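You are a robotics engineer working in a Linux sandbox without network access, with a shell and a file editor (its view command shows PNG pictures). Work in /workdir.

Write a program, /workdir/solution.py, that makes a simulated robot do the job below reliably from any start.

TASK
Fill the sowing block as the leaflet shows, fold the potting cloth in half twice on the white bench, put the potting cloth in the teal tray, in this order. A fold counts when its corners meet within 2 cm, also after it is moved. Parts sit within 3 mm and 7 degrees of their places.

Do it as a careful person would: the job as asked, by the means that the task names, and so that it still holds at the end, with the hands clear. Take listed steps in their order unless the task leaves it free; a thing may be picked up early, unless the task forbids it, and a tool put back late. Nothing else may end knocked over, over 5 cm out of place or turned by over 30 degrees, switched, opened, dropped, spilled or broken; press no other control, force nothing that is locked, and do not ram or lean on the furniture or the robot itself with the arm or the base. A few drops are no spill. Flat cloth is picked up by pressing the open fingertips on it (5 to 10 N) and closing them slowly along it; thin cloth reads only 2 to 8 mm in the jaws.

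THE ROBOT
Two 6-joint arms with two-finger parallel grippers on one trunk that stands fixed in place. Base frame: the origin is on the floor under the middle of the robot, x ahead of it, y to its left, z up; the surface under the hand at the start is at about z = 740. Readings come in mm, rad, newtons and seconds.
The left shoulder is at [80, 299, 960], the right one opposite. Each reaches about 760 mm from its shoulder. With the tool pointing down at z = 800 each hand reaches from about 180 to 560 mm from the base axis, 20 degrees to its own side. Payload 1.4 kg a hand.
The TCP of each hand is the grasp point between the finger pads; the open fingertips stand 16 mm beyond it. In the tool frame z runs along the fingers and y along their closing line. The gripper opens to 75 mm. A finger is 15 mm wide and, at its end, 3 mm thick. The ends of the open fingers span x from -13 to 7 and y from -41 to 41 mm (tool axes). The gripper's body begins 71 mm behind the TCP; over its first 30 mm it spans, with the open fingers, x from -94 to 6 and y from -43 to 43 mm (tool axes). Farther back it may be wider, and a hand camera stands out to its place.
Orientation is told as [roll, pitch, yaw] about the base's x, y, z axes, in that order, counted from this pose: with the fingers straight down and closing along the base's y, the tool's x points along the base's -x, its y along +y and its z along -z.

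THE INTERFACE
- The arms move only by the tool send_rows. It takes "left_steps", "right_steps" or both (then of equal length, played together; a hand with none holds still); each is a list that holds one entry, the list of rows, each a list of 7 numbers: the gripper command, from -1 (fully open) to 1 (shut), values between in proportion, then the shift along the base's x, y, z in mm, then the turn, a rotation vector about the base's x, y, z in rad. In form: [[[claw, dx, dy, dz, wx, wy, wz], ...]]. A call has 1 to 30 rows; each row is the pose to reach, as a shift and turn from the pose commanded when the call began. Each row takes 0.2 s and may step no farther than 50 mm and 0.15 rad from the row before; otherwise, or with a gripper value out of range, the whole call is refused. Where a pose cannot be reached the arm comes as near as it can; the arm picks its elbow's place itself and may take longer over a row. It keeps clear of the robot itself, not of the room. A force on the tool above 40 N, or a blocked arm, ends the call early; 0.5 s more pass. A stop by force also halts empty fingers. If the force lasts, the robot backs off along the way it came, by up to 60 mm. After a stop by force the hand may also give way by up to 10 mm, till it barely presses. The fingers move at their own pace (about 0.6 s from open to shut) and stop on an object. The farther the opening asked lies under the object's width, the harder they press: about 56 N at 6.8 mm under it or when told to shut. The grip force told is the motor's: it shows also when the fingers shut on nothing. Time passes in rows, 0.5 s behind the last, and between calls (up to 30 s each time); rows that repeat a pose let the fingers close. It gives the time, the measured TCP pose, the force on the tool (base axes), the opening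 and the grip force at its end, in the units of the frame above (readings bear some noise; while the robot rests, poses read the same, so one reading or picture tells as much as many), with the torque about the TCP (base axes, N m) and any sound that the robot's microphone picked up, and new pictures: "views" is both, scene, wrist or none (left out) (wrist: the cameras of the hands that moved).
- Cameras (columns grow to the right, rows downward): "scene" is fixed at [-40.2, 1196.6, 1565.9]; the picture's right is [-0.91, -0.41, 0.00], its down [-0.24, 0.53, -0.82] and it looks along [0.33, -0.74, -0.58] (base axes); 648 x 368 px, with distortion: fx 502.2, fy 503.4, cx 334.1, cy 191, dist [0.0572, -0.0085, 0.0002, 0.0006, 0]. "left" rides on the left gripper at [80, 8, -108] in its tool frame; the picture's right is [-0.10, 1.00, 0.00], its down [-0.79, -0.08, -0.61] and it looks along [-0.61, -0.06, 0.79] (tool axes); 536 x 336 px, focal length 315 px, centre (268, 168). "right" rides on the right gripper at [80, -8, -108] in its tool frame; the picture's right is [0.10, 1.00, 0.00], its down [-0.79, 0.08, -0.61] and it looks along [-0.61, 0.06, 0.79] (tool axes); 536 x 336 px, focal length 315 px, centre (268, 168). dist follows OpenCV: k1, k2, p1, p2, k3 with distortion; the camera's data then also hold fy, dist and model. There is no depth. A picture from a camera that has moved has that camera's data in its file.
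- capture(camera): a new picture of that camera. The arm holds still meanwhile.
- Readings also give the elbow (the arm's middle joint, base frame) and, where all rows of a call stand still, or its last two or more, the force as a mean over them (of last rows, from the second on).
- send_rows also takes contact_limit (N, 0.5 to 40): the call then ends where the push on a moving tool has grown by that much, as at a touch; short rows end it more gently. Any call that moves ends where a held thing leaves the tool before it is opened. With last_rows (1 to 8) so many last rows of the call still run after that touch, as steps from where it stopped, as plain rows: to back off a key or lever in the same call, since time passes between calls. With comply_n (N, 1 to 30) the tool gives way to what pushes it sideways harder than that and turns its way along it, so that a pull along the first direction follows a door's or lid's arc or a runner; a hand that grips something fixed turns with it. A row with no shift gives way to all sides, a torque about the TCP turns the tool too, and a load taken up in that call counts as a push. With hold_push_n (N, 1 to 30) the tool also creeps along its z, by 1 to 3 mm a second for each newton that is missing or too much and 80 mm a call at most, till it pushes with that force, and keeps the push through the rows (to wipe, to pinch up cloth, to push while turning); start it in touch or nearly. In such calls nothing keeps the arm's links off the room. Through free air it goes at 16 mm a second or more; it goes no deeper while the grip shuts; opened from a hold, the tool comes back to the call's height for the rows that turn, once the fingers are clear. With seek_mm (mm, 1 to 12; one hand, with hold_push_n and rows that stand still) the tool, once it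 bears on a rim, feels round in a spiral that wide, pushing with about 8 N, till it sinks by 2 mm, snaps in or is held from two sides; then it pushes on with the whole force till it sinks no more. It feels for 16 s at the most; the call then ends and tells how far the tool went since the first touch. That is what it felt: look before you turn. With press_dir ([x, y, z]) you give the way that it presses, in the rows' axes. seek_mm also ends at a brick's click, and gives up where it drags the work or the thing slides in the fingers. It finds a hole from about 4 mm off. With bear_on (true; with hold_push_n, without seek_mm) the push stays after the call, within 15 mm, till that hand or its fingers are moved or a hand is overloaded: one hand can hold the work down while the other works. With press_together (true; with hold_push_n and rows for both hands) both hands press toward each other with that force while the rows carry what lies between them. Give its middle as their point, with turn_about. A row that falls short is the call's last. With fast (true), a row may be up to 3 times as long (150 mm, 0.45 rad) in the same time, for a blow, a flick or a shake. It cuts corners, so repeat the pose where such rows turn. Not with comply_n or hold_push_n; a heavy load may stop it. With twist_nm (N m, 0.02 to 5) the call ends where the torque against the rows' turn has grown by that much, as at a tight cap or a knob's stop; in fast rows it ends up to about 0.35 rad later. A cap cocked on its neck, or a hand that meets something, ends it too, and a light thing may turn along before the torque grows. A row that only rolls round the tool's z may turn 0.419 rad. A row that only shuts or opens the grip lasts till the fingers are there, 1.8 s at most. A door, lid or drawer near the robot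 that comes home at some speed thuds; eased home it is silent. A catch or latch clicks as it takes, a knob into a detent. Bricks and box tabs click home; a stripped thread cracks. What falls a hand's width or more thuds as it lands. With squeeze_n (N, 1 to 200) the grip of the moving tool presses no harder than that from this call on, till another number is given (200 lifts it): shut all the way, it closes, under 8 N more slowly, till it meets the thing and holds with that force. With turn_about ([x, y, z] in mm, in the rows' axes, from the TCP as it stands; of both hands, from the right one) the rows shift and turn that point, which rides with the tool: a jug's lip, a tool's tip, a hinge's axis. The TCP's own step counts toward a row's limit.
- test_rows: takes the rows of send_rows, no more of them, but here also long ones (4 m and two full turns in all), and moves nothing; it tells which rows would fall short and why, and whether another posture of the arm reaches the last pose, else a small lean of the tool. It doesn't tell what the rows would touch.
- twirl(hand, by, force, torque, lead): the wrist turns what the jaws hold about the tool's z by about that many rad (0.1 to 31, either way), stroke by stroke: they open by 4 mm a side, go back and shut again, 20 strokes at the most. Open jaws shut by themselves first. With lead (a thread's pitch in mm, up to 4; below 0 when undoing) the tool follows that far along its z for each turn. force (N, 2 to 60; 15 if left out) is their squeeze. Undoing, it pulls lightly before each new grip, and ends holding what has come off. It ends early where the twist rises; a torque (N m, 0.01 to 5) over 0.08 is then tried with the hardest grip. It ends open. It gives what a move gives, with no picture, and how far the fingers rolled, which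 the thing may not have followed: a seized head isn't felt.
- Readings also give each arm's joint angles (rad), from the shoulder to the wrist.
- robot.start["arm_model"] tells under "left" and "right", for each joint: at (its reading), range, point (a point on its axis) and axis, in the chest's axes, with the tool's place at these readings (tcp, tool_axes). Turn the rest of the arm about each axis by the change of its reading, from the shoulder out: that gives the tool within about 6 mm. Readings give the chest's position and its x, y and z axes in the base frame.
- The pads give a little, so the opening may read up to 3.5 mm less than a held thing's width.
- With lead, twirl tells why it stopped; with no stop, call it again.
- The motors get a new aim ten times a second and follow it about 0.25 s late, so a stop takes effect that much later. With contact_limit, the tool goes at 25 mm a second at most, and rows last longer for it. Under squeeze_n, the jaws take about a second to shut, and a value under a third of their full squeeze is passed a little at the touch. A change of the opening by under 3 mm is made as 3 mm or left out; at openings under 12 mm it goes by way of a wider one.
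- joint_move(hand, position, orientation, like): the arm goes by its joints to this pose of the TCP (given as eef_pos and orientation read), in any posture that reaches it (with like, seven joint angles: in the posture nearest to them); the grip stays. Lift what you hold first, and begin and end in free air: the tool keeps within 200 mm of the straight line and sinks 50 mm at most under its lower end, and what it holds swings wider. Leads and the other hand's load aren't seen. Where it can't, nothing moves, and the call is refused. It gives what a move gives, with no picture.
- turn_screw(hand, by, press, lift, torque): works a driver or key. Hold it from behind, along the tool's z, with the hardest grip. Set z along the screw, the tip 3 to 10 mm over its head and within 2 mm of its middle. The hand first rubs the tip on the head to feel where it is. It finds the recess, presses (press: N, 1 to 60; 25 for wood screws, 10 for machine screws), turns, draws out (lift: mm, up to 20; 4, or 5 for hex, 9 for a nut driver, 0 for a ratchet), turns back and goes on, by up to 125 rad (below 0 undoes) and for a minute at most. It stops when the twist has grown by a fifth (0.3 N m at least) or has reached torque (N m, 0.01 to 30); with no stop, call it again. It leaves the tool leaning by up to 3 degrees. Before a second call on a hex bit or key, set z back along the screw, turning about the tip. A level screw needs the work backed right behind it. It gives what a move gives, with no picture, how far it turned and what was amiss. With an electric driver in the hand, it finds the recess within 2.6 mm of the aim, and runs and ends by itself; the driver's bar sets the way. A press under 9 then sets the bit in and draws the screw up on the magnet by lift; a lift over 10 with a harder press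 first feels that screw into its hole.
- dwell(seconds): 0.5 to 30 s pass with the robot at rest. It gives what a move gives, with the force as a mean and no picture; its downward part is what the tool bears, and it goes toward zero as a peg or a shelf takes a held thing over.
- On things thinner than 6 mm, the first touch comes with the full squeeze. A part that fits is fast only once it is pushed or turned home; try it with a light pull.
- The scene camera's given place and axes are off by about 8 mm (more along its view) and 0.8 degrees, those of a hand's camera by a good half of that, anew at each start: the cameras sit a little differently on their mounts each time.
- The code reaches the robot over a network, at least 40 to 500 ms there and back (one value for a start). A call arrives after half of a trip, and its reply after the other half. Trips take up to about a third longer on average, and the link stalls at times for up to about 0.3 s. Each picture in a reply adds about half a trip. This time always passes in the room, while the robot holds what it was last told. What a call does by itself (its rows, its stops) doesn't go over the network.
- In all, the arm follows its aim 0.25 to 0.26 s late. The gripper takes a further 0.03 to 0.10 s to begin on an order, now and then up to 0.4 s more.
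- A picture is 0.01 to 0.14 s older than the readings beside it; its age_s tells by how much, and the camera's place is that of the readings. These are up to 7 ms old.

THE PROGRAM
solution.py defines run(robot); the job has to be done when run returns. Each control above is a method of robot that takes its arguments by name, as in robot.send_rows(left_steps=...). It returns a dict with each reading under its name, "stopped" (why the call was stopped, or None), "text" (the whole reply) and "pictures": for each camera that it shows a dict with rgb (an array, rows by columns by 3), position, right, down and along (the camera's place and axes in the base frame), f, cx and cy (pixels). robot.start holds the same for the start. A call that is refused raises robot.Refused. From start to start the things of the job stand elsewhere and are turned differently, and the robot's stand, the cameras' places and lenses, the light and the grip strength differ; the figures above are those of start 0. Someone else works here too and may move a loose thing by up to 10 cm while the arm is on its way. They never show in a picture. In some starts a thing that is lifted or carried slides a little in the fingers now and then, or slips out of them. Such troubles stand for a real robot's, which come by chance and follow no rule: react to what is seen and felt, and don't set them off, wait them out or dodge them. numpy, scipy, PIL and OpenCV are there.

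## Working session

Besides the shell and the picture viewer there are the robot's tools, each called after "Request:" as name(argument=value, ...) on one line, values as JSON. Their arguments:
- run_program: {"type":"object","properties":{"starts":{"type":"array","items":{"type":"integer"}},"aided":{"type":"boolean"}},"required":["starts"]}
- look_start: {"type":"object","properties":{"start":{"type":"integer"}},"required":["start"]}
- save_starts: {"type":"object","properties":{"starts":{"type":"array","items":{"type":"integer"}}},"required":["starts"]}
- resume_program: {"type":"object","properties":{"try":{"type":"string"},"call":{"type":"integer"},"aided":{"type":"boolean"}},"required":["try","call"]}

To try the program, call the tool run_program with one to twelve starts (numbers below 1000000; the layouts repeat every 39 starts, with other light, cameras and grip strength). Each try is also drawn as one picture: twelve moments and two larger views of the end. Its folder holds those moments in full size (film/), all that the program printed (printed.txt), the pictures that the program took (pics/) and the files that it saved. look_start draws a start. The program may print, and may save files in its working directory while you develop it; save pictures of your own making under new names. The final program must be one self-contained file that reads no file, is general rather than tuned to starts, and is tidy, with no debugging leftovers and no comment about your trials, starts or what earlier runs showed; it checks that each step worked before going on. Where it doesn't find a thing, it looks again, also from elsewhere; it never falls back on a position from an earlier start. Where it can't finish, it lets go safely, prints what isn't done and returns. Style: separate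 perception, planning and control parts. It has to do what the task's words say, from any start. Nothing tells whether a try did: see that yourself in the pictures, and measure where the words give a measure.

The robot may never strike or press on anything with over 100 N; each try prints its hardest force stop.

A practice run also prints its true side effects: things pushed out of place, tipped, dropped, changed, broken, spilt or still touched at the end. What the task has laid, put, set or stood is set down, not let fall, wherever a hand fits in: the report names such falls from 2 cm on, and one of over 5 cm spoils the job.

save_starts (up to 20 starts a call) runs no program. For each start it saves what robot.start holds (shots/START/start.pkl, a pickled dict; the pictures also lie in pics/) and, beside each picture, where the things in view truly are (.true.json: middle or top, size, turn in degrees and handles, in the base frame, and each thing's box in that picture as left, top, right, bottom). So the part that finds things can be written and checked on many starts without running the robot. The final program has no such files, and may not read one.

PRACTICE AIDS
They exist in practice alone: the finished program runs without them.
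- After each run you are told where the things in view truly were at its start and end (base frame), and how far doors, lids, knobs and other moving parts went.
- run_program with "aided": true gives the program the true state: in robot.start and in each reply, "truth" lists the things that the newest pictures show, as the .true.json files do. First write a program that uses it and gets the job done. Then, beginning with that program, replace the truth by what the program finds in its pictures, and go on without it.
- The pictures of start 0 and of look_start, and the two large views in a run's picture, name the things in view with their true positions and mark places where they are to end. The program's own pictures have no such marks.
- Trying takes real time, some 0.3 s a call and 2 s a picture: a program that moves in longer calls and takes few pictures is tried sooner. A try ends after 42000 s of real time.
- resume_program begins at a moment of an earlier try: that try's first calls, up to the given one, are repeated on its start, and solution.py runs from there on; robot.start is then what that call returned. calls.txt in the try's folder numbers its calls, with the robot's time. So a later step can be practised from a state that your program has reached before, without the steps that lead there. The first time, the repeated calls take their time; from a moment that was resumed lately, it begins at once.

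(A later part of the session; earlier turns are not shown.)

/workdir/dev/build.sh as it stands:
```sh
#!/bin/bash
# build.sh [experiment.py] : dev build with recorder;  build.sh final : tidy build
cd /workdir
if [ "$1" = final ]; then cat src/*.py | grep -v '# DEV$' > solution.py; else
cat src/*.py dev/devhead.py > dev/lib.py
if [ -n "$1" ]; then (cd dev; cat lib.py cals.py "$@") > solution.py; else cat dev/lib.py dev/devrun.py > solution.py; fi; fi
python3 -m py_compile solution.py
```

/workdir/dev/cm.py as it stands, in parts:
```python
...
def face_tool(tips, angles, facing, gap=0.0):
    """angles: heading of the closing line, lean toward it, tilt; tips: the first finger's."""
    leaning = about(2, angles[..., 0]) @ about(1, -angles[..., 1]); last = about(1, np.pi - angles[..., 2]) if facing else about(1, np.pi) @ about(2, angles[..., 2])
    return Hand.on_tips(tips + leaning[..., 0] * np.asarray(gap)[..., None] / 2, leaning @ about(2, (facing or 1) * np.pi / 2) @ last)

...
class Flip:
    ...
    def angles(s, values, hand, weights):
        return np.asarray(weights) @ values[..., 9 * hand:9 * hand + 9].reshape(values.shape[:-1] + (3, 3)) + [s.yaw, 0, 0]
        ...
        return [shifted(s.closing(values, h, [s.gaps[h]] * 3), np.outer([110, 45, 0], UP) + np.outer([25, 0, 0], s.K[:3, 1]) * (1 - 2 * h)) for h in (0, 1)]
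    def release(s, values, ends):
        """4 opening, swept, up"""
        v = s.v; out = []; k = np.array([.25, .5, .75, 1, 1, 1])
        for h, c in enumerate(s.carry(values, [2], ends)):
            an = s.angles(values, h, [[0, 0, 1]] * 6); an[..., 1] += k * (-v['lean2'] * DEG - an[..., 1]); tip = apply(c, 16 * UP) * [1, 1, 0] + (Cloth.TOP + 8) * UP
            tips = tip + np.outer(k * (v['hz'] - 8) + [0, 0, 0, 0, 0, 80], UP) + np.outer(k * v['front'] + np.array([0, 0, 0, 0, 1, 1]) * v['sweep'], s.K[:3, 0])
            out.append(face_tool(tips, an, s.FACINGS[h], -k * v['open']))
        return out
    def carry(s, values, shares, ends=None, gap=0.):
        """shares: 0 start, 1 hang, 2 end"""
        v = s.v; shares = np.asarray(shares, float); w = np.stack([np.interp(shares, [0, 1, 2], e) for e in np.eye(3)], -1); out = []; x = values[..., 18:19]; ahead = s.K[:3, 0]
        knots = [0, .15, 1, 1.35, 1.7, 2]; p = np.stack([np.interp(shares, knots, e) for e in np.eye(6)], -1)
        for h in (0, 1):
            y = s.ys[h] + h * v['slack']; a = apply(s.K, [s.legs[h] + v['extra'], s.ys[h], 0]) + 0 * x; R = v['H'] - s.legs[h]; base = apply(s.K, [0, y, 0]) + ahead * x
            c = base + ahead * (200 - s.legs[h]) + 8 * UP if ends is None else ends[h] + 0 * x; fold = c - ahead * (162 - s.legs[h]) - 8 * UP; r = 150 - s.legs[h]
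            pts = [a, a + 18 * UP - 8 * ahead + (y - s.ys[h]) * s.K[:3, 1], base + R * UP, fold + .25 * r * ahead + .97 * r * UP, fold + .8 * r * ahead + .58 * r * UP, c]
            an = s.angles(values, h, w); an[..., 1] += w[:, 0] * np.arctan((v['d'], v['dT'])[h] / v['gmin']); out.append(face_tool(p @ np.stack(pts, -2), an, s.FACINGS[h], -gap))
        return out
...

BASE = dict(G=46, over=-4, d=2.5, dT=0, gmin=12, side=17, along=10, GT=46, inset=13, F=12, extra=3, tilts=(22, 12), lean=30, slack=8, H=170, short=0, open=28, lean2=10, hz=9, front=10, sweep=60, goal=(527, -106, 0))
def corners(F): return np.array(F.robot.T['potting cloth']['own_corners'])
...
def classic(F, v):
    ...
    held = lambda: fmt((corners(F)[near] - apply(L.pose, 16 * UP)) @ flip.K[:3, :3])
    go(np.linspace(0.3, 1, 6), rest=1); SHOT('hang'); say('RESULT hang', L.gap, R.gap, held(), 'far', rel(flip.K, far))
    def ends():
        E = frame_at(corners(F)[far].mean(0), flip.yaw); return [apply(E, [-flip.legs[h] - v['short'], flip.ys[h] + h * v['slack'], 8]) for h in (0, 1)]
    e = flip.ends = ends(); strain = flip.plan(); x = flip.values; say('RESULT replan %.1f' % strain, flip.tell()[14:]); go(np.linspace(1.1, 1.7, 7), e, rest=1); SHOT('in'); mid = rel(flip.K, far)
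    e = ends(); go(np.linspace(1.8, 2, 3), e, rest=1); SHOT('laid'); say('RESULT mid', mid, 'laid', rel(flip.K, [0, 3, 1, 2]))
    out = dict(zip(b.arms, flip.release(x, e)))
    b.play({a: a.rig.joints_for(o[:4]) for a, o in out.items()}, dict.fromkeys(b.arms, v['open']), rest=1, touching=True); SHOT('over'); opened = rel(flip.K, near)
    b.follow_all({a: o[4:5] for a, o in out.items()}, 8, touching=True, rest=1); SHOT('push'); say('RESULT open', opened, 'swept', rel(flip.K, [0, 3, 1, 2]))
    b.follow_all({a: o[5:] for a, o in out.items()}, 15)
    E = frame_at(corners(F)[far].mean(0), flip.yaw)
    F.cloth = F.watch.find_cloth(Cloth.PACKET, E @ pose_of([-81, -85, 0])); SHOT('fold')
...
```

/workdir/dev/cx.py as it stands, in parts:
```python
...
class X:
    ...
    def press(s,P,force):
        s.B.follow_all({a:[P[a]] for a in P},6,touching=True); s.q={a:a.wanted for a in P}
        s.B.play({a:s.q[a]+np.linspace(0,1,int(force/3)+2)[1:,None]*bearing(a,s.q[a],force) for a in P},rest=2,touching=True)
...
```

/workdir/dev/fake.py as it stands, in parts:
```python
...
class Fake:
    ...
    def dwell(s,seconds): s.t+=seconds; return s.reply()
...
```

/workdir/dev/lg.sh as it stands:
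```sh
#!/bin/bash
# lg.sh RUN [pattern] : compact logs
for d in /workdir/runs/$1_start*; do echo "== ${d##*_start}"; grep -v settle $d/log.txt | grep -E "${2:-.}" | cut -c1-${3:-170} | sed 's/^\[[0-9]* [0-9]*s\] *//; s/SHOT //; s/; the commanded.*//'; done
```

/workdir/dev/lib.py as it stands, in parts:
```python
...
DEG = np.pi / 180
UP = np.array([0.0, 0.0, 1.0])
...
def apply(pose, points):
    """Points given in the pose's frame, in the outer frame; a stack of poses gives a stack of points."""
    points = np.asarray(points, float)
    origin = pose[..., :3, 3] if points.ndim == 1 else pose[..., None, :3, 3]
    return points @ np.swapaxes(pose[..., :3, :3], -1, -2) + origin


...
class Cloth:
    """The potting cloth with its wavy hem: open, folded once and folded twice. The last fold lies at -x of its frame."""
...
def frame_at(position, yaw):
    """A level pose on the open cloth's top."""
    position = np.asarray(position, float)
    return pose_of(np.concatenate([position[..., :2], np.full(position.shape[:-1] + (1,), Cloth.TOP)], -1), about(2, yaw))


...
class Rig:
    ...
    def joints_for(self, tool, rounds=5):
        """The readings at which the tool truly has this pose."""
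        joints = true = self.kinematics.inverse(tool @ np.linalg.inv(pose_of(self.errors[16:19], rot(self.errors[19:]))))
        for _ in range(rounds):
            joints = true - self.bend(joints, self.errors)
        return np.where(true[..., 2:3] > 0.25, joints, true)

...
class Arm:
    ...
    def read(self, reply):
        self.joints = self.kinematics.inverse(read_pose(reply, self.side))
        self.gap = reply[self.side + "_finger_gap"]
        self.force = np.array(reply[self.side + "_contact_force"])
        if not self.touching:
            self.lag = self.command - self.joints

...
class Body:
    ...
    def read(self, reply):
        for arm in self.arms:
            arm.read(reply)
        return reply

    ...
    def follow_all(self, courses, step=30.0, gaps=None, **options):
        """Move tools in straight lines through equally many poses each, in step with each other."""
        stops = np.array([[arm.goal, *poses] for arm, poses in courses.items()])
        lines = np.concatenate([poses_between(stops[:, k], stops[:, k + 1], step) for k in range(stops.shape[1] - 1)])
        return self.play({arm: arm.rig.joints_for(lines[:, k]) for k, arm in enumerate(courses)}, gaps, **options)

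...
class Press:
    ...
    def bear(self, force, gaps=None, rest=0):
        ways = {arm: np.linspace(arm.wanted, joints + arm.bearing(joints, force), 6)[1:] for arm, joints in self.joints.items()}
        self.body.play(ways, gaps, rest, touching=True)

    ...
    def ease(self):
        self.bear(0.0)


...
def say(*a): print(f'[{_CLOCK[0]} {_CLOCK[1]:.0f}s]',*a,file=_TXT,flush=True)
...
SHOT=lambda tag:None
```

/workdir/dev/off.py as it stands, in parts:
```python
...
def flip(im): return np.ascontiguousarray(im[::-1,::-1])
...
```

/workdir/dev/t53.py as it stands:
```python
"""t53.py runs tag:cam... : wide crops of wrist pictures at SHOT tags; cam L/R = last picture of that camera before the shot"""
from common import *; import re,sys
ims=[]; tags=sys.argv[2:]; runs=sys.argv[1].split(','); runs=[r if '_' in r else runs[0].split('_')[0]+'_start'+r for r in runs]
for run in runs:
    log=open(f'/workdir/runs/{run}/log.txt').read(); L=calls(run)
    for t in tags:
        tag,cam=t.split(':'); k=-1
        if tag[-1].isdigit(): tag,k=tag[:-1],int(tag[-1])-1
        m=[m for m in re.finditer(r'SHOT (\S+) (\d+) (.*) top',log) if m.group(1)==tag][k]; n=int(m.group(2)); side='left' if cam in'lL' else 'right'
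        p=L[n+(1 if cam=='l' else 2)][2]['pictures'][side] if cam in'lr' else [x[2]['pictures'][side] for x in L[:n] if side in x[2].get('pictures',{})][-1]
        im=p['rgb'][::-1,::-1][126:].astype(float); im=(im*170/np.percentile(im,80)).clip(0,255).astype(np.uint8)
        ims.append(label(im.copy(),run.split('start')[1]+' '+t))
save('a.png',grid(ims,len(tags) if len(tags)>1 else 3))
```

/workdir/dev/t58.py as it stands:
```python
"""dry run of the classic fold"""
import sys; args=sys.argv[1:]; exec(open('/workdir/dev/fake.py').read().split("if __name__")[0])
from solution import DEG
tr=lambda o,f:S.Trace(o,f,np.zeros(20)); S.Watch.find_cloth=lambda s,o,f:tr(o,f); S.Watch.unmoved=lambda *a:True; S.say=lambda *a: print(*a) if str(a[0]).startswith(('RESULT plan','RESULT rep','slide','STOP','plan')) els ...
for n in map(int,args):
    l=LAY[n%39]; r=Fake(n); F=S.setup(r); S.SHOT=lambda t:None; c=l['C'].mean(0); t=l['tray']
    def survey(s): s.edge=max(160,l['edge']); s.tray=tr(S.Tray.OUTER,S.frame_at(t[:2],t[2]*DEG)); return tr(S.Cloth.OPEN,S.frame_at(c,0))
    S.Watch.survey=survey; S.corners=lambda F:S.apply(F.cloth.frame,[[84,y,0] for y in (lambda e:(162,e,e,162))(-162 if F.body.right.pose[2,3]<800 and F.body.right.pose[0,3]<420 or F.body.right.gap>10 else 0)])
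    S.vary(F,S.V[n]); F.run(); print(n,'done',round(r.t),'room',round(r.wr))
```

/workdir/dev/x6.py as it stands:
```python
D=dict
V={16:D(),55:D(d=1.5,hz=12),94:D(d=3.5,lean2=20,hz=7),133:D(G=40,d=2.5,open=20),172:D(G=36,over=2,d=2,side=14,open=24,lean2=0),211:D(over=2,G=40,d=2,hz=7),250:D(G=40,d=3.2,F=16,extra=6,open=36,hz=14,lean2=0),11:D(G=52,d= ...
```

View /workdir/view/a.png

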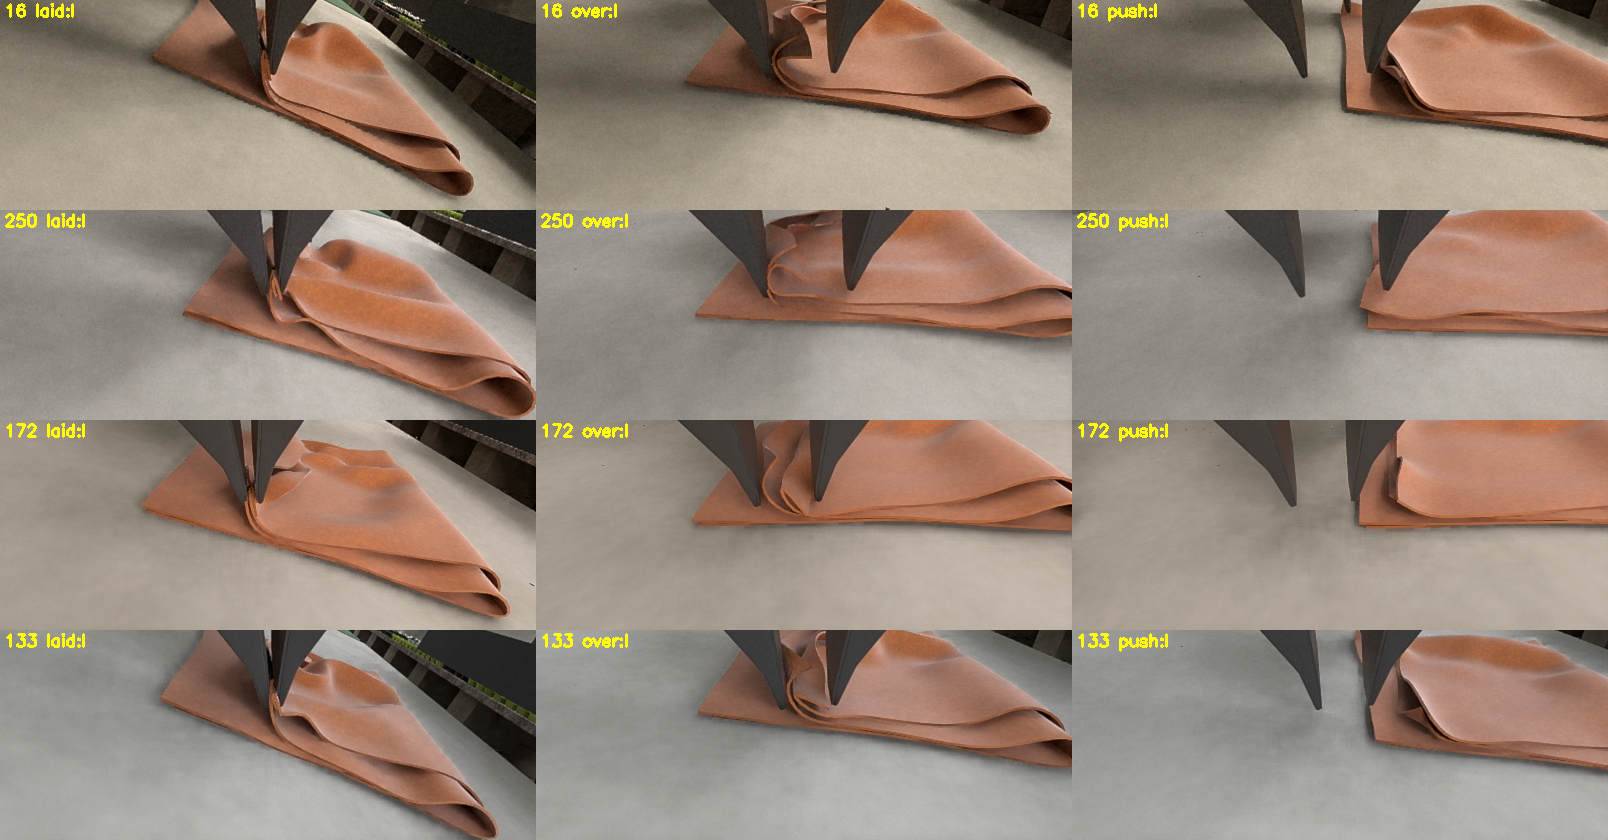

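```bash
cd /workdir; python3 dev/t53.py 054_start16,250,172,133 laid:r over:r push:r
```

```text
(no output)
```

View /workdir/view/a.png

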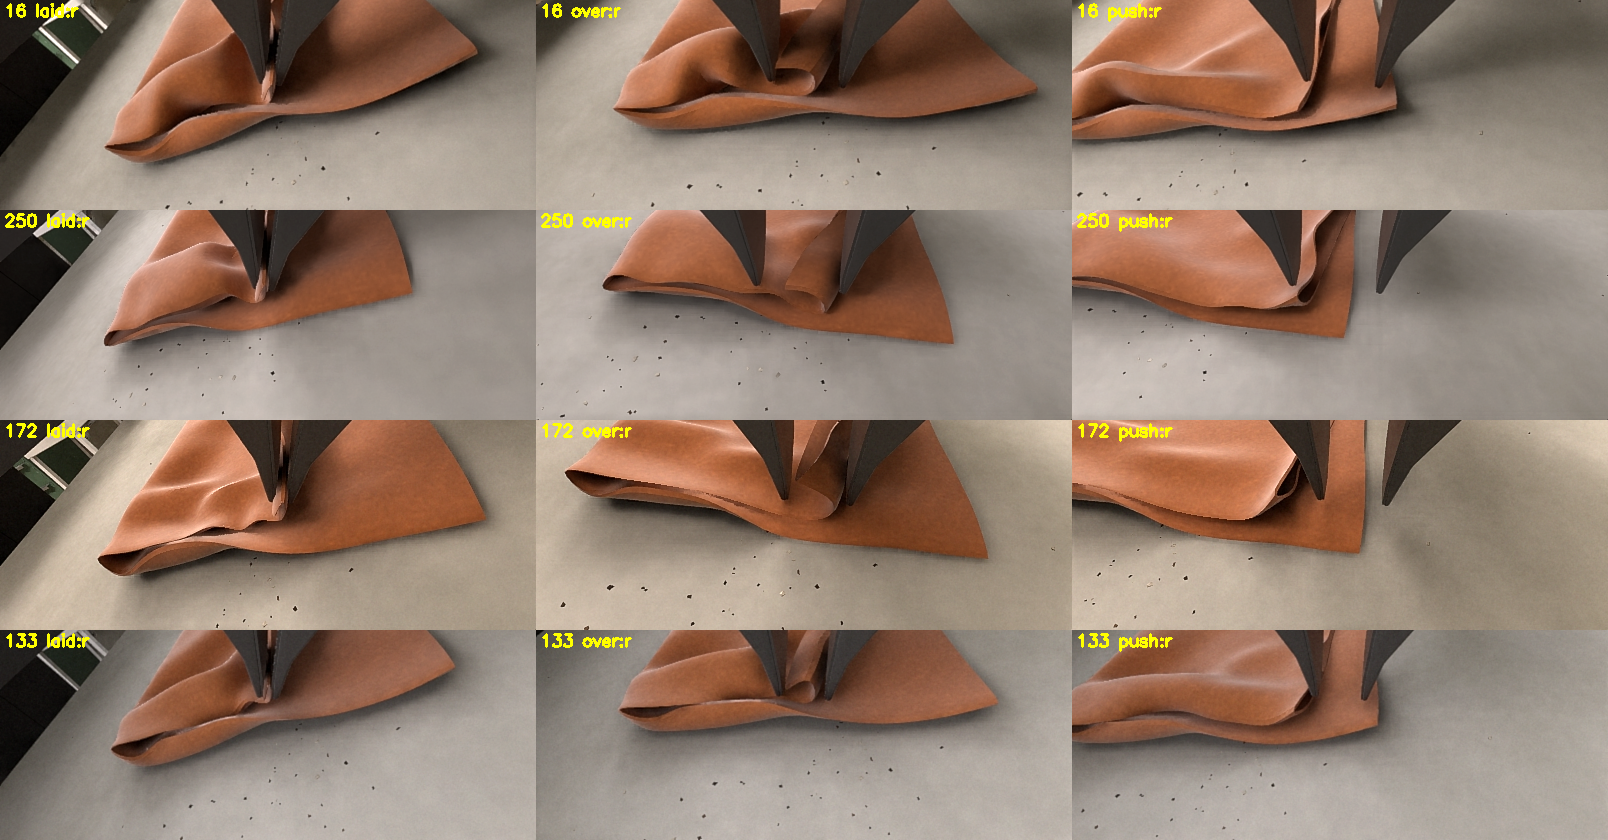

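```bash
cd /workdir/dev; python3 - <<'E'
s=open('cm.py').read()
a=s.index("    def release(s, values, ends):"); b=s.index("    def carry(s, values, shares")
s=s[:a]+'''    def release(s, values, ends):
        """4 opening, swept, pressed, up"""
        v = s.v; out = []; k = np.array([.25, .5, .75, 1, 1, 1, 1])
        for h, c in enumerate(s.carry(values, [2], ends)):
            an = s.angles(values, h, [[0, 0, 1]] * 7); an[..., 1] += k * (-v['lean2'] * DEG - an[..., 1]); tip = apply(c, 16 * UP) * [1, 1, 0] + (Cloth.TOP + 8) * UP
            sweep = s.legs[h] + v['short'] + v['open'] - v['pat'][h] - v['front']
            tips = tip + np.outer(k * (v['hz'] - 8) + [0, 0, 0, 0, 0, 6 - v['hz'], 80], UP) + np.outer(k * v['front'] + np.array([0, 0, 0, 0, 1, 1, 1]) * sweep, s.K[:3, 0])
            out.append(face_tool(tips, an, s.FACINGS[h], -k * v['open']))
        return out
'''+s[b:]
a=s.index("    b.follow_all({a: o[4:5]"); b=s.index("    E = frame_at(corners(F)[far].mean(0), flip.yaw)\n    F.cloth")
s=s[:a]+'''    top = lambda: rel(frame_at(corners(F)[far].mean(0), flip.yaw), near); opened = top()
    b.follow_all({a: o[4:5] for a, o in out.items()}, 8, touching=True, rest=1); SHOT('push'); swept = top(); pressed = ''
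    if v['FP']:
        press.joints = {a: a.rig.joints_for(o[5]) for a, o in out.items()}; press.bear(v['FP'], rest=2)
        if v['T']: F.robot.dwell(seconds=v['T'])
        SHOT('under'); pressed = top(); press.ease()
    b.follow_all({a: o[6:] for a, o in out.items()}, 15); SHOT('gripped'); lifted = top(); F.robot.dwell(seconds=15); SHOT('later')
    say('RESULT open', opened, 'swept', swept, 'pressed', pressed, 'lifted', lifted, 'later', top())
'''+s[b:]
s=s.replace("G=46, over=-4, d=2.5, dT=0, gmin=12, side=17, along=10, GT=46","G=40, over=-4, d=2.8, dT=0, gmin=12, side=17, along=6, GT=40").replace("short=0, open=28, lean2=10, hz=9, front=10, sweep=60","short=-8, open=30, lean2=5, hz=12, front=10, pat=(10, 10), FP=10, T=3")
open('cm.py','w').write(s)
open('x6.py','w').write('''D=dict
V={16:D(),55:D(T=0),94:D(T=15),133:D(pat=(18,18)),172:D(pat=(-10,-10),FP=0,hz=8),211:D(pat=(4,4),FP=15),250:D(G=36,GT=36,along=5,side=15),11:D(pat=(10,20),FP=20),12:D(GT=46,along=10,pat=(10,10),T=8),13:D(G=34,GT=40,along=-4,dT=2.8,side=15)}
''')
E
./build.sh cw.py cm.py x6.py && python3 t58.py 16 | tail -5
```

```text
plan 0.2 [308, -75, 1, 13, 12, 13, 12, 0, 0, 13, 1, 19, 20]
slide 1 0.1 [ 526.53 -106.22   88.55  -31.12  -63.04  -12.36    2.02   32.52]
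RESULT plan 0.4 0 0 28 1 -5 27 6 -20 30 0 0 15 -3 -10 17 0 -30 15 -88 
CLOSE 40 6 13 9 |RESULT replan 0.7  17 -21 38 0 0 15 -3 -10 17 -2 -20 15 -88 left[12, 2]=0.7
16 done 129 room 9
```

Request:
run_program(starts=[16,55,94,133,172,211,250,11,12,13], aided=true)

```text
start 16: the program ran to its end; ended at 284 s after 187 calls; force stops 0; side effects: none; picture: runs/055_start16/film.png
truly, at the start (base frame, mm): sowing block middle [499.0, 247.0, 754.0], turned -96.0 degrees; red seed tube middle [197.0, 170.0, 769.0], turned -68.0 degrees; yellow seed tube middle [308.0, 392.0, 769.0], turned 50.0 degrees; blue seed tube middle [356.0, 390.0, 769.0], turned -172.0 degrees; green seed tube middle [210.0, 452.0, 769.0], turned -107.0 degrees; purple seed tube middle [184.0, 294.0, 769.0], turned -54.0 degrees; soil tamper middle [307.0, 143.0, 775.0], turned 129.0 degrees; dust blower middle [359.0, 301.0, 782.0], turned -43.0 degrees; leaf brush middle [221.0, 356.0, 781.0], turned 102.0 degrees; dropper bottle middle [277.0, 293.0, 780.0], turned -9.0 degrees; seedling dibber middle [312.0, 219.0, 784.0], turned -116.0 degrees; potting cloth middle [379.0, -95.0, 741.0], its own corners [[187.0, 54.0, 742.0], [221.0, -268.0, 741.0], [562.0, -238.0, 741.0], [528.0, 84.0, 741.0]], 100% lying open; white bench top [498.0, -50.0, 740.0], turned -90.0 degrees; teal tray top [497.0, -458.0, 744.0], turned -101.0 degrees
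truly, at the end (base frame, mm): sowing block middle [499.0, 247.0, 754.0], turned -96.0 degrees; red seed tube middle [197.0, 170.0, 769.0], turned -68.0 degrees; yellow seed tube middle [308.0, 392.0, 769.0], turned 50.0 degrees; blue seed tube middle [356.0, 390.0, 769.0], turned -172.0 degrees; green seed tube middle [210.0, 452.0, 769.0], turned -107.0 degrees; purple seed tube middle [184.0, 294.0, 769.0], turned -54.0 degrees; soil tamper middle [307.0, 143.0, 775.0], turned 129.0 degrees; dust blower middle [359.0, 301.0, 782.0], turned -43.0 degrees; leaf brush middle [221.0, 356.0, 781.0], turned 102.0 degrees; dropper bottle middle [277.0, 293.0, 780.0], turned -9.0 degrees; seedling dibber middle [312.0, 219.0, 784.0], turned -116.0 degrees; potting cloth middle [432.0, -96.0, 745.0], its own corners [[503.0, -15.0, 759.0], [506.0, -15.0, 741.0], [511.0, -15.0, 743.0], [506.0, -22.0, 755.0]], 27% lying open; white bench top [498.0, -50.0, 740.0], turned -90.0 degrees; teal tray top [497.0, -458.0, 744.0], turned -101.0 degrees; sowing leaflet middle [720.0, 210.0, 873.0], turned -87.0 degrees; teal tray middle [497.0, -458.0, 752.0], turned -101.0 degrees

start 55: the program ran to its end; ended at 292 s after 184 calls; force stops 0; side effects: none; picture: runs/055_start55/film.png
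truly, at the start (base frame, mm): sowing block middle [499.0, 247.0, 754.0], turned -96.0 degrees; red seed tube middle [197.0, 170.0, 769.0], turned -68.0 degrees; yellow seed tube middle [308.0, 392.0, 769.0], turned 50.0 degrees; blue seed tube middle [356.0, 390.0, 769.0], turned -172.0 degrees; green seed tube middle [210.0, 452.0, 769.0], turned -107.0 degrees; purple seed tube middle [184.0, 294.0, 769.0], turned -54.0 degrees; soil tamper middle [307.0, 143.0, 775.0], turned 129.0 degrees; dust blower middle [359.0, 301.0, 782.0], turned -43.0 degrees; leaf brush middle [221.0, 356.0, 781.0], turned 102.0 degrees; dropper bottle middle [277.0, 293.0, 780.0], turned -9.0 degrees; seedling dibber middle [312.0, 219.0, 784.0], turned -116.0 degrees; potting cloth middle [379.0, -95.0, 741.0], its own corners [[187.0, 54.0, 742.0], [221.0, -268.0, 741.0], [562.0, -238.0, 741.0], [528.0, 84.0, 741.0]], 100% lying open; white bench top [498.0, -50.0, 740.0], turned -90.0 degrees; sowing leaflet middle [720.0, 210.0, 873.0], turned -87.0 degrees
truly, at the end (base frame, mm): sowing block middle [499.0, 247.0, 754.0], turned -96.0 degrees; yellow seed tube middle [308.0, 392.0, 769.0], turned 50.0 degrees; blue seed tube middle [356.0, 390.0, 769.0], turned -172.0 degrees; green seed tube middle [210.0, 452.0, 769.0], turned -107.0 degrees; purple seed tube middle [184.0, 294.0, 769.0], turned -54.0 degrees; soil tamper middle [307.0, 143.0, 775.0], turned 129.0 degrees; dust blower middle [359.0, 301.0, 782.0], turned -43.0 degrees; leaf brush middle [221.0, 356.0, 781.0], turned 102.0 degrees; dropper bottle middle [277.0, 293.0, 780.0], turned -9.0 degrees; seedling dibber middle [312.0, 219.0, 784.0], turned -116.0 degrees; potting cloth middle [418.0, -88.0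, 745.0], its own corners [[491.0, -15.0, 749.0], [500.0, -16.0, 741.0], [504.0, -17.0, 743.0], [496.0, -30.0, 756.0]], 27% lying open; white bench top [498.0, -50.0, 740.0], turned -90.0 degrees; teal tray top [497.0, -458.0, 744.0], turned -101.0 degrees; sowing leaflet middle [720.0, 210.0, 873.0], turned -87.0 degrees

start 94: the program ran to its end; ended at 299 s after 186 calls; force stops 0; side effects: none; picture: runs/055_start94/film.png
truly, at the start (base frame, mm): sowing block middle [499.0, 247.0, 754.0], turned -96.0 degrees; red seed tube middle [197.0, 170.0, 769.0], turned -68.0 degrees; yellow seed tube middle [308.0, 392.0, 769.0], turned 50.0 degrees; blue seed tube middle [356.0, 390.0, 769.0], turned -172.0 degrees; green seed tube middle [210.0, 452.0, 769.0], turned -107.0 degrees; purple seed tube middle [184.0, 294.0, 769.0], turned -54.0 degrees; soil tamper middle [307.0, 143.0, 775.0], turned 129.0 degrees; dust blower middle [359.0, 301.0, 782.0], turned -43.0 degrees; leaf brush middle [221.0, 356.0, 781.0], turned 102.0 degrees; dropper bottle middle [277.0, 293.0, 780.0], turned -9.0 degrees; seedling dibber middle [312.0, 219.0, 784.0], turned -116.0 degrees; potting cloth middle [379.0, -95.0, 741.0], its own corners [[187.0, 54.0, 742.0], [221.0, -268.0, 741.0], [562.0, -238.0, 741.0], [528.0, 84.0, 741.0]], 100% lying open; white bench top [498.0, -50.0, 740.0], turned -90.0 degrees
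truly, at the end (base frame, mm): sowing block middle [499.0, 247.0, 754.0], turned -96.0 degrees; red seed tube middle [197.0, 170.0, 769.0], turned -68.0 degrees; yellow seed tube middle [308.0, 392.0, 769.0], turned 50.0 degrees; green seed tube middle [210.0, 452.0, 769.0], turned -107.0 degrees; purple seed tube middle [184.0, 294.0, 769.0], turned -54.0 degrees; soil tamper middle [307.0, 143.0, 775.0], turned 129.0 degrees; dust blower middle [359.0, 301.0, 782.0], turned -43.0 degrees; leaf brush middle [221.0, 356.0, 781.0], turned 102.0 degrees; dropper bottle middle [277.0, 293.0, 780.0], turned -9.0 degrees; seedling dibber middle [312.0, 219.0, 784.0], turned -116.0 degrees; potting cloth middle [427.0, -100.0, 745.0], its own corners [[500.0, -18.0, 756.0], [502.0, -19.0, 741.0], [504.0, -18.0, 743.0], [503.0, -25.0, 754.0]], 28% lying open; white bench top [498.0, -50.0, 740.0], turned -90.0 degrees; teal tray top [497.0, -458.0, 744.0], turned -101.0 degrees; sowing leaflet middle [720.0, 210.0, 873.0], turned -87.0 degrees

start 133: the program ran to its end; ended at 367 s after 198 calls; force stops 0; side effects: none; picture: runs/055_start133/film.png
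truly, at the start (base frame, mm): sowing block middle [499.0, 247.0, 754.0], turned -96.0 degrees; red seed tube middle [197.0, 170.0, 769.0], turned -68.0 degrees; yellow seed tube middle [308.0, 392.0, 769.0], turned 50.0 degrees; blue seed tube middle [356.0, 390.0, 769.0], turned -172.0 degrees; green seed tube middle [210.0, 452.0, 769.0], turned -107.0 degrees; purple seed tube middle [184.0, 294.0, 769.0], turned -54.0 degrees; soil tamper middle [307.0, 143.0, 775.0], turned 129.0 degrees; dust blower middle [359.0, 301.0, 782.0], turned -43.0 degrees; leaf brush middle [221.0, 356.0, 781.0], turned 102.0 degrees; dropper bottle middle [277.0, 293.0, 780.0], turned -9.0 degrees; seedling dibber middle [312.0, 219.0, 784.0], turned -116.0 degrees; potting cloth middle [379.0, -95.0, 741.0], its own corners [[187.0, 54.0, 742.0], [221.0, -268.0, 741.0], [562.0, -238.0, 741.0], [528.0, 84.0, 741.0]], 100% lying open; white bench top [498.0, -50.0, 740.0], turned -90.0 degrees; teal tray top [497.0, -458.0, 744.0], turned -101.0 degrees
truly, at the end (base frame, mm): sowing block middle [499.0, 247.0, 754.0], turned -96.0 degrees; yellow seed tube middle [308.0, 392.0, 769.0], turned 50.0 degrees; blue seed tube middle [356.0, 390.0, 769.0], turned -172.0 degrees; green seed tube middle [210.0, 452.0, 769.0], turned -107.0 degrees; purple seed tube middle [184.0, 294.0, 769.0], turned -54.0 degrees; soil tamper middle [307.0, 143.0, 775.0], turned 129.0 degrees; dust blower middle [359.0, 301.0, 782.0], turned -43.0 degrees; leaf brush middle [221.0, 356.0, 781.0], turned 102.0 degrees; dropper bottle middle [277.0, 293.0, 780.0], turned -9.0 degrees; seedling dibber middle [312.0, 219.0, 784.0], turned -116.0 degrees; potting cloth middle [428.0, -97.0, 746.0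], its own corners [[489.0, -19.0, 747.0], [502.0, -21.0, 741.0], [506.0, -20.0, 743.0], [511.0, -28.0, 758.0]], 27% lying open; white bench top [498.0, -50.0, 740.0], turned -90.0 degrees; teal tray top [497.0, -458.0, 744.0], turned -101.0 degrees; sowing leaflet middle [720.0, 210.0, 873.0], turned -87.0 degrees; teal tray middle [497.0, -458.0, 752.0], turned -101.0 degrees

start 172: the program ran to its end; ended at 330 s after 182 calls; force stops 0; side effects: none; picture: runs/055_start172/film.png
truly, at the start (base frame, mm): sowing block middle [499.0, 247.0, 754.0], turned -96.0 degrees; red seed tube middle [197.0, 170.0, 769.0], turned -68.0 degrees; yellow seed tube middle [308.0, 392.0, 769.0], turned 50.0 degrees; blue seed tube middle [356.0, 390.0, 769.0], turned -172.0 degrees; green seed tube middle [210.0, 452.0, 769.0], turned -107.0 degrees; purple seed tube middle [184.0, 294.0, 769.0], turned -54.0 degrees; soil tamper middle [307.0, 143.0, 775.0], turned 129.0 degrees; dust blower middle [359.0, 301.0, 782.0], turned -43.0 degrees; leaf brush middle [221.0, 356.0, 781.0], turned 102.0 degrees; dropper bottle middle [277.0, 293.0, 780.0], turned -9.0 degrees; seedling dibber middle [312.0, 219.0, 784.0], turned -116.0 degrees; potting cloth middle [379.0, -95.0, 741.0], its own corners [[187.0, 54.0, 742.0], [221.0, -268.0, 741.0], [562.0, -238.0, 741.0], [528.0, 84.0, 741.0]], 100% lying open; white bench top [498.0, -50.0, 740.0], turned -90.0 degrees; sowing leaflet middle [720.0, 210.0, 873.0], turned -87.0 degrees
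truly, at the end (base frame, mm): sowing block middle [499.0, 247.0, 754.0], turned -96.0 degrees; red seed tube middle [197.0, 170.0, 769.0], turned -68.0 degrees; yellow seed tube middle [308.0, 392.0, 769.0], turned 50.0 degrees; blue seed tube middle [356.0, 390.0, 769.0], turned -172.0 degrees; green seed tube middle [210.0, 452.0, 769.0], turned -107.0 degrees; purple seed tube middle [184.0, 294.0, 769.0], turned -54.0 degrees; soil tamper middle [307.0, 143.0, 775.0], turned 129.0 degrees; dust blower middle [359.0, 301.0, 782.0], turned -43.0 degrees; leaf brush middle [221.0, 356.0, 781.0], turned 102.0 degrees; dropper bottle middle [277.0, 293.0, 780.0], turned -9.0 degrees; seedling dibber middle [312.0, 219.0, 784.0], turned -116.0 degrees; potting cloth middle [410.0, -94.0, 745.0], its own corners [[472.0, -5.0, 756.0], [487.0, -14.0, 741.0], [491.0, -13.0, 743.0], [479.0, -14.0, 753.0]], 28% lying open; white bench top [498.0, -50.0, 740.0], turned -90.0 degrees; teal tray top [497.0, -458.0, 744.0], turned -101.0 degrees; sowing leaflet middle [720.0, 210.0, 873.0], turned -87.0 degrees

start 211: the program ran to its end; ended at 283 s after 189 calls; force stops 0; side effects: none; picture: runs/055_start211/film.png
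truly, at the start (base frame, mm): sowing block middle [499.0, 247.0, 754.0], turned -96.0 degrees; red seed tube middle [197.0, 170.0, 769.0], turned -68.0 degrees; yellow seed tube middle [308.0, 392.0, 769.0], turned 50.0 degrees; blue seed tube middle [356.0, 390.0, 769.0], turned -172.0 degrees; green seed tube middle [210.0, 452.0, 769.0], turned -107.0 degrees; purple seed tube middle [184.0, 294.0, 769.0], turned -54.0 degrees; soil tamper middle [307.0, 143.0, 775.0], turned 129.0 degrees; dust blower middle [359.0, 301.0, 782.0], turned -43.0 degrees; leaf brush middle [221.0, 356.0, 781.0], turned 102.0 degrees; dropper bottle middle [277.0, 293.0, 780.0], turned -9.0 degrees; seedling dibber middle [312.0, 219.0, 784.0], turned -116.0 degrees; potting cloth middle [379.0, -95.0, 741.0], its own corners [[187.0, 54.0, 742.0], [221.0, -268.0, 741.0], [562.0, -238.0, 741.0], [528.0, 84.0, 741.0]], 100% lying open; white bench top [498.0, -50.0, 740.0], turned -90.0 degrees
truly, at the end (base frame, mm): sowing block middle [499.0, 247.0, 754.0], turned -96.0 degrees; yellow seed tube middle [308.0, 392.0, 769.0], turned 50.0 degrees; blue seed tube middle [356.0, 390.0, 769.0], turned -172.0 degrees; green seed tube middle [210.0, 452.0, 769.0], turned -107.0 degrees; purple seed tube middle [184.0, 294.0, 769.0], turned -54.0 degrees; dust blower middle [359.0, 301.0, 782.0], turned -43.0 degrees; leaf brush middle [221.0, 356.0, 781.0], turned 102.0 degrees; dropper bottle middle [277.0, 293.0, 780.0], turned -9.0 degrees; seedling dibber middle [312.0, 219.0, 784.0], turned -116.0 degrees; potting cloth middle [424.0, -98.0, 745.0], its own corners [[499.0, -16.0, 755.0], [499.0, -19.0, 741.0], [502.0, -18.0, 743.0], [502.0, -21.0, 754.0]], 27% lying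 open; white bench top [498.0, -50.0, 740.0], turned -90.0 degrees; teal tray top [497.0, -458.0, 744.0], turned -101.0 degrees; sowing leaflet middle [720.0, 210.0, 873.0], turned -87.0 degrees

start 250: the program ran to its end; ended at 290 s after 186 calls; force stops 0; side effects: none; picture: runs/055_start250/film.png
truly, at the start (base frame, mm): sowing block middle [499.0, 247.0, 754.0], turned -96.0 degrees; red seed tube middle [197.0, 170.0, 769.0], turned -68.0 degrees; yellow seed tube middle [308.0, 392.0, 769.0], turned 50.0 degrees; blue seed tube middle [356.0, 390.0, 769.0], turned -172.0 degrees; green seed tube middle [210.0, 452.0, 769.0], turned -107.0 degrees; purple seed tube middle [184.0, 294.0, 769.0], turned -54.0 degrees; soil tamper middle [307.0, 143.0, 775.0], turned 129.0 degrees; dust blower middle [359.0, 301.0, 782.0], turned -43.0 degrees; leaf brush middle [221.0, 356.0, 781.0], turned 102.0 degrees; dropper bottle middle [277.0, 293.0, 780.0], turned -9.0 degrees; seedling dibber middle [312.0, 219.0, 784.0], turned -116.0 degrees; potting cloth middle [379.0, -95.0, 741.0], its own corners [[187.0, 54.0, 742.0], [221.0, -268.0, 741.0], [562.0, -238.0, 741.0], [528.0, 84.0, 741.0]], 100% lying open; white bench top [498.0, -50.0, 740.0], turned -90.0 degrees; sowing leaflet middle [720.0, 210.0, 873.0], turned -87.0 degrees
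truly, at the end (base frame, mm): sowing block middle [499.0, 247.0, 754.0], turned -96.0 degrees; red seed tube middle [197.0, 170.0, 769.0], turned -68.0 degrees; yellow seed tube middle [308.0, 392.0, 769.0], turned 50.0 degrees; blue seed tube middle [356.0, 390.0, 769.0], turned -172.0 degrees; green seed tube middle [210.0, 452.0, 769.0], turned -107.0 degrees; purple seed tube middle [184.0, 294.0, 769.0], turned -54.0 degrees; soil tamper middle [307.0, 143.0, 775.0], turned 129.0 degrees; dust blower middle [359.0, 301.0, 782.0], turned -43.0 degrees; leaf brush middle [221.0, 356.0, 781.0], turned 102.0 degrees; dropper bottle middle [277.0, 293.0, 780.0], turned -9.0 degrees; seedling dibber middle [312.0, 219.0, 784.0], turned -116.0 degrees; potting cloth middle [406.0, -100.0, 746.0], its own corners [[468.0, -32.0, 753.0], [486.0, -18.0, 741.0], [488.0, -16.0, 743.0], [478.0, -28.0, 758.0]], 28% lying open; white bench top [498.0, -50.0, 740.0], turned -90.0 degrees; teal tray top [497.0, -458.0, 744.0], turned -101.0 degrees; sowing leaflet middle [720.0, 210.0, 873.0], turned -87.0 degrees

start 11: the program ran to its end; ended at 331 s after 185 calls; force stops 0; side effects: none; picture: runs/055_start11/film.png
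truly, at the start (base frame, mm): sowing block middle [598.0, 337.0, 754.0], turned -72.0 degrees; red seed tube middle [437.0, 446.0, 769.0], turned 99.0 degrees; yellow seed tube middle [401.0, 359.0, 769.0], turned -3.0 degrees; blue seed tube middle [552.0, 142.0, 769.0], turned 13.0 degrees; green seed tube middle [464.0, 218.0, 769.0], turned -7.0 degrees; purple seed tube middle [344.0, 147.0, 769.0], turned 26.0 degrees; soil tamper middle [332.0, 318.0, 775.0], turned -93.0 degrees; dust blower middle [287.0, 375.0, 782.0], turned 103.0 degrees; leaf brush middle [390.0, 304.0, 781.0], turned -36.0 degrees; dropper bottle middle [473.0, 120.0, 780.0], turned 164.0 degrees; seedling dibber middle [300.0, 211.0, 784.0], turned 17.0 degrees; potting cloth middle [457.0, -96.0, 741.0], its own corners [[272.0, 62.0, 742.0], [291.0, -261.0, 741.0], [634.0, -247.0, 741.0], [614.0, 76.0, 741.0]], 100% lying open; white bench top [598.0, -50.0, 740.0], turned -90.0 degrees; teal tray top [582.0, -432.0, 744.0], turned -78.0 degrees
truly, at the end (base frame, mm): sowing block middle [598.0, 337.0, 754.0], turned -72.0 degrees; red seed tube middle [437.0, 446.0, 769.0], turned 99.0 degrees; blue seed tube middle [552.0, 142.0, 769.0], turned 12.0 degrees; dropper bottle middle [473.0, 120.0, 780.0], turned 164.0 degrees; seedling dibber middle [300.0, 211.0, 784.0], turned 17.0 degrees; potting cloth middle [474.0, -103.0, 745.0], its own corners [[543.0, -23.0, 758.0], [547.0, -20.0, 741.0], [550.0, -19.0, 743.0], [547.0, -30.0, 757.0]], 27% lying open; white bench top [598.0, -50.0, 740.0], turned -90.0 degrees; teal tray top [582.0, -432.0, 744.0], turned -78.0 degrees; teal tray middle [582.0, -432.0, 752.0], turned -78.0 degrees

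start 12: the program ran to its end; ended at 287 s after 190 calls; force stops 0; side effects: none; picture: runs/055_start12/film.png
truly, at the start (base frame, mm): sowing block middle [676.0, 299.0, 754.0], turned -73.0 degrees; red seed tube middle [481.0, 439.0, 769.0], turned 110.0 degrees; yellow seed tube middle [379.0, 232.0, 769.0], turned 161.0 degrees; blue seed tube middle [474.0, 162.0, 769.0], turned 109.0 degrees; green seed tube middle [332.0, 110.0, 769.0], turned 102.0 degrees; purple seed tube middle [336.0, 291.0, 769.0], turned 71.0 degrees; soil tamper middle [529.0, 166.0, 775.0], turned 84.0 degrees; dust blower middle [478.0, 251.0, 782.0], turned -126.0 degrees; leaf brush middle [537.0, 346.0, 781.0], turned -121.0 degrees; dropper bottle middle [431.0, 111.0, 780.0], turned -172.0 degrees; seedling dibber middle [367.0, 346.0, 784.0], turned 129.0 degrees; potting cloth middle [532.0, -103.0, 741.0], its own corners [[341.0, 47.0, 742.0], [373.0, -275.0, 741.0], [714.0, -247.0, 741.0], [682.0, 75.0, 741.0]], 100% lying open; white bench top [648.0, -50.0, 740.0], turned -90.0 degrees; teal tray top [624.0, -404.0, 744.0], turned -89.0 degrees
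truly, at the end (base frame, mm): sowing block middle [676.0, 299.0, 754.0], turned -73.0 degrees; red seed tube middle [481.0, 439.0, 769.0], turned 110.0 degrees; blue seed tube middle [474.0, 162.0, 769.0], turned 109.0 degrees; purple seed tube middle [336.0, 291.0, 769.0], turned 71.0 degrees; soil tamper middle [529.0, 166.0, 775.0], turned 84.0 degrees; dust blower middle [478.0, 251.0, 782.0], turned -126.0 degrees; leaf brush middle [537.0, 346.0, 781.0], turned -121.0 degrees; seedling dibber middle [367.0, 346.0, 784.0], turned 129.0 degrees; potting cloth middle [429.0, -93.0, 747.0], its own corners [[384.0, -138.0, 763.0], [512.0, -7.0, 741.0], [514.0, -5.0, 743.0], [500.0, -9.0, 752.0]], 28% lying open; white bench top [648.0, -50.0, 740.0], turned -90.0 degrees; teal tray top [624.0, -404.0, 744.0], turned -89.0 degrees

start 13: the program ran to its end; ended at 450 s after 231 calls; force stops 0; side effects: none; picture: runs/055_start13/film.png
truly, at the start (base frame, mm): sowing block middle [623.0, 280.0, 754.0], turned -88.0 degrees; red seed tube middle [672.0, 474.0, 769.0], turned 107.0 degrees; yellow seed tube middle [474.0, 239.0, 769.0], turned 177.0 degrees; blue seed tube middle [526.0, 207.0, 769.0], turned 41.0 degrees; green seed tube middle [496.0, 316.0, 769.0], turned -158.0 degrees; purple seed tube middle [453.0, 480.0, 769.0], turned 36.0 degrees; soil tamper middle [341.0, 192.0, 775.0], turned -159.0 degrees; dust blower middle [434.0, 379.0, 782.0], turned -24.0 degrees; leaf brush middle [400.0, 163.0, 781.0], turned -118.0 degrees; dropper bottle middle [465.0, 160.0, 780.0], turned 138.0 degrees; seedling dibber middle [386.0, 468.0, 784.0], turned -163.0 degrees; potting cloth middle [562.0, -51.0, 741.0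], its own corners [[371.0, 99.0, 742.0], [403.0, -223.0, 741.0], [744.0, -195.0, 741.0], [712.0, 127.0, 741.0]], 100% lying open; white bench top [648.0, 0.0, 740.0], turned -90.0 degrees; teal tray top [611.0, -352.0, 744.0], turned -95.0 degrees
truly, at the end (base frame, mm): sowing block middle [623.0, 280.0, 754.0], turned -88.0 degrees; red seed tube middle [672.0, 474.0, 769.0], turned 107.0 degrees; yellow seed tube middle [474.0, 239.0, 769.0], turned 177.0 degrees; blue seed tube middle [526.0, 207.0, 769.0], turned 41.0 degrees; green seed tube middle [496.0, 316.0, 769.0], turned -158.0 degrees; purple seed tube middle [453.0, 480.0, 769.0], turned 36.0 degrees; soil tamper middle [341.0, 192.0, 775.0], turned -159.0 degrees; dust blower middle [434.0, 379.0, 782.0], turned -24.0 degrees; leaf brush middle [400.0, 163.0, 781.0], turned -118.0 degrees; dropper bottle middle [465.0, 160.0, 780.0], turned 138.0 degrees; potting cloth middle [438.0, -102.0, 747.0], its own corners [[353.0, -169.0, 742.0], [507.0, -1.0, 741.0], [510.0, -2.0, 742.0], [495.0, -25.0, 759.0]], 28% lying open; white bench top [648.0, 0.0, 740.0], turned -90.0 degrees; teal tray top [611.0, -352.0, 744.0], turned -95.0 degrees; teal tray middle [611.0, -352.0, 752.0], turned -95.0 degrees
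```

```bash
cd /workdir; dev/lg.sh 055 'RESULT (press|flat|open|P|FAIL)|STOP' 170 | sed 's/RESULT //'
```

```text
== 11
press A -6.6,-10.1,-0.1 B 35.8,2.0 | A 7.7,-10.3,-0.3 B 31.8,1.8 14,-1,0 14,-7,3 315,-4,0 319,-2,2
flat 0,0,0 4,-6,2 324,-7,0 328,-6,2 pinched 4.4 5.2 32,-4,13 31,-10,17 321,-5,0 324,-4,2
open -40,-10,24 -34,-18,27 swept -6,-5,19 -4,-11,18 pressed 1,-2,4 5,-8,5 lifted -5,-4,17 -1,-11,16 later -5,-4,17 -1,-11,16
P fold 19 at 477 -105 1 | 68,81 72,84 75,85 72,74
== 12
press A -5.7,-10.6,-1.0 B 36.6,1.5 | A 6.2,-9.6,-1.2 B 28.9,0.8 11,-2,0 9,-10,12 313,-4,0 318,-4,2
flat 0,0,0 5,-5,2 323,-9,0 328,-8,2 pinched 8.1 10.7 27,-5,9 26,-12,26 321,-2,0 324,-2,2
open -174,-126,2 -29,-15,28 swept -120,-140,22 -14,-7,14 pressed -119,-140,22 -11,-3,2 lifted -121,-139,22 -13,-4,11 later -121,-139,22 -13,-4,11
P fold 187 at 435 -89 0 | -51,-49 77,82 79,84 65,80
== 13
press A -4.8,-10.3,-1.1 B 31.4,1.7 | A 4.0,-8.3,-1.4 B 20.3,0.7 11,0,-1 11,-6,1 316,-13,0 319,-12,2
flat 0,0,0 5,-7,2 319,-6,0 323,-4,2 pinched 1.2 1.8 19,2,0 21,-9,16 314,-21,0 315,-21,2
open -176,-163,0 -52,-21,15 swept -162,-161,1 -19,-24,17 pressed -160,-162,3 -17,-27,3 lifted -160,-163,1 -14,-23,18 later -160,-163,1 -14,-23,18
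P fold 229 at 444 -96 8 | -101,-60 75,86 78,84 60,64
== 133
press A -5.2,-9.9,-0.9 B 37.1,2.0 | A 5.4,-9.1,-1.1 B 29.2,1.1 9,-1,0 11,-7,1 313,-4,0 319,-2,2
flat 0,0,0 5,-6,2 322,-8,0 329,-6,2 pinched 2.8 4.0 33,-2,22 34,-11,20 308,-1,0 312,0,2
open -47,-4,8 -36,-27,33 swept -28,-8,5 3,-8,21 pressed -28,-7,2 5,-8,18 lifted -15,1,6 7,-7,17 later -15,1,6 7,-7,17
P fold 26 at 430 -99 -6 | 51,86 64,85 68,87 74,79
== 16
press A -5.0,-10.5,-0.7 B 37.3,2.2 | A 9.0,-9.5,-0.3 B 33.3,2.2 16,-1,0 14,-6,2 312,-1,0 317,-1,2
flat 0,0,0 6,-5,2 322,-6,0 329,-6,2 pinched 4.3 4.6 31,-3,16 31,-8,19 319,-3,0 323,-4,2
open -39,-3,17 -31,-13,29 swept -8,-1,20 -4,-7,16 pressed 0,0,5 2,-6,5 lifted -5,0,18 -2,-7,14 later -5,0,18 -2,-7,14
P fold 18 at 432 -99 0 | 71,84 74,84 79,84 74,77
== 172
press A -5.0,-12.4,-1.0 B 37.2,1.6 | A 8.9,-11.4,-0.8 B 31.3,1.3 17,-2,0 10,-6,15 314,-3,0 319,-3,2
flat 0,0,0 6,-4,2 323,-7,0 328,-4,2 pinched 7.2 4.2 31,0,10 26,-7,28 321,-4,0 326,-4,2
open -124,-35,7 -26,-3,25 swept -17,8,15 -10,-1,12 pressed  lifted -17,8,15 -10,-1,12 later -17,8,15 -10,-1,12
P fold 24 at 411 -94 1 | 62,88 77,79 81,80 69,79
== 211
press A -4.0,-10.7,-0.8 B 38.3,2.1 | A 7.3,-10.1,-0.8 B 30.0,1.2 11,-1,0 10,-6,5 315,-2,0 319,0,2
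flat 0,0,0 6,-4,2 323,-7,0 329,-5,2 pinched 5.2 4.9 33,-1,15 32,-7,18 320,-3,0 323,-2,2
open -39,-1,18 -32,-8,30 swept -1,0,18 1,-2,14 pressed 1,2,3 5,-3,2 lifted -2,2,14 2,-2,13 later -2,2,14 2,-2,13
P fold 14 at 423 -99 -2 | 73,86 73,83 76,84 76,81
== 250
press A -2.6,-8.6,-0.9 B 36.3,2.1 | A 7.1,-8.5,-0.9 B 26.0,1.3 11,-1,0 12,-8,1 309,3,0 314,1,1
flat 0,0,0 9,-4,2 323,-4,0 328,-5,1 pinched 2.8 3.0 30,-2,18 31,-8,16 300,-13,0 301,-12,2
open -18,-20,18 -23,-15,25 swept -16,-18,14 -8,-10,19 pressed -20,-14,7 -8,-11,15 lifted -19,-16,12 -9,-11,17 later -19,-16,12 -9,-11,17
P fold 27 at 408 -101 0 | 59,70 77,84 79,86 69,74
== 55
press A -5.9,-10.1,-1.5 B 37.4,1.1 | A 9.1,-9.6,-1.8 B 33.5,0.6 17,-2,4 20,-9,4 314,-1,0 320,-2,1
flat 0,0,0 7,-3,2 323,-6,0 329,-7,2 pinched 2.2 5.0 33,-5,16 34,-11,15 316,1,0 321,1,2
open -62,-21,25 -31,-26,23 swept -20,-28,40 -10,-13,20 pressed -25,-31,39 -6,-15,14 lifted -11,0,8 -5,-14,15 later -11,0,8 -5,-14,15
P fold 21 at 416 -91 -7 | 65,84 74,84 78,83 72,70
== 94
press A -4.6,-11.1,-0.7 B 37.7,2.1 | A 5.6,-10.8,-1.0 B 28.4,1.0 8,-2,0 8,-9,2 314,-5,0 317,-4,2
flat 0,0,0 3,-7,2 324,-11,0 327,-10,2 pinched 4.5 6.1 33,-3,16 32,-10,19 318,-4,0 321,-4,2
open -41,-5,25 -30,-16,32 swept -7,-1,19 -4,-8,16 pressed 0,0,7 2,-6,3 lifted -3,0,15 0,-6,13 later -3,0,15 0,-6,13
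P fold 15 at 427 -102 0 | 73,83 75,82 77,83 76,76
```

```bash
cd /workdir; python3 dev/t53.py 055_start16,94,211,11 under:l gripped:l gripped:r
```

```text
(no output)
```

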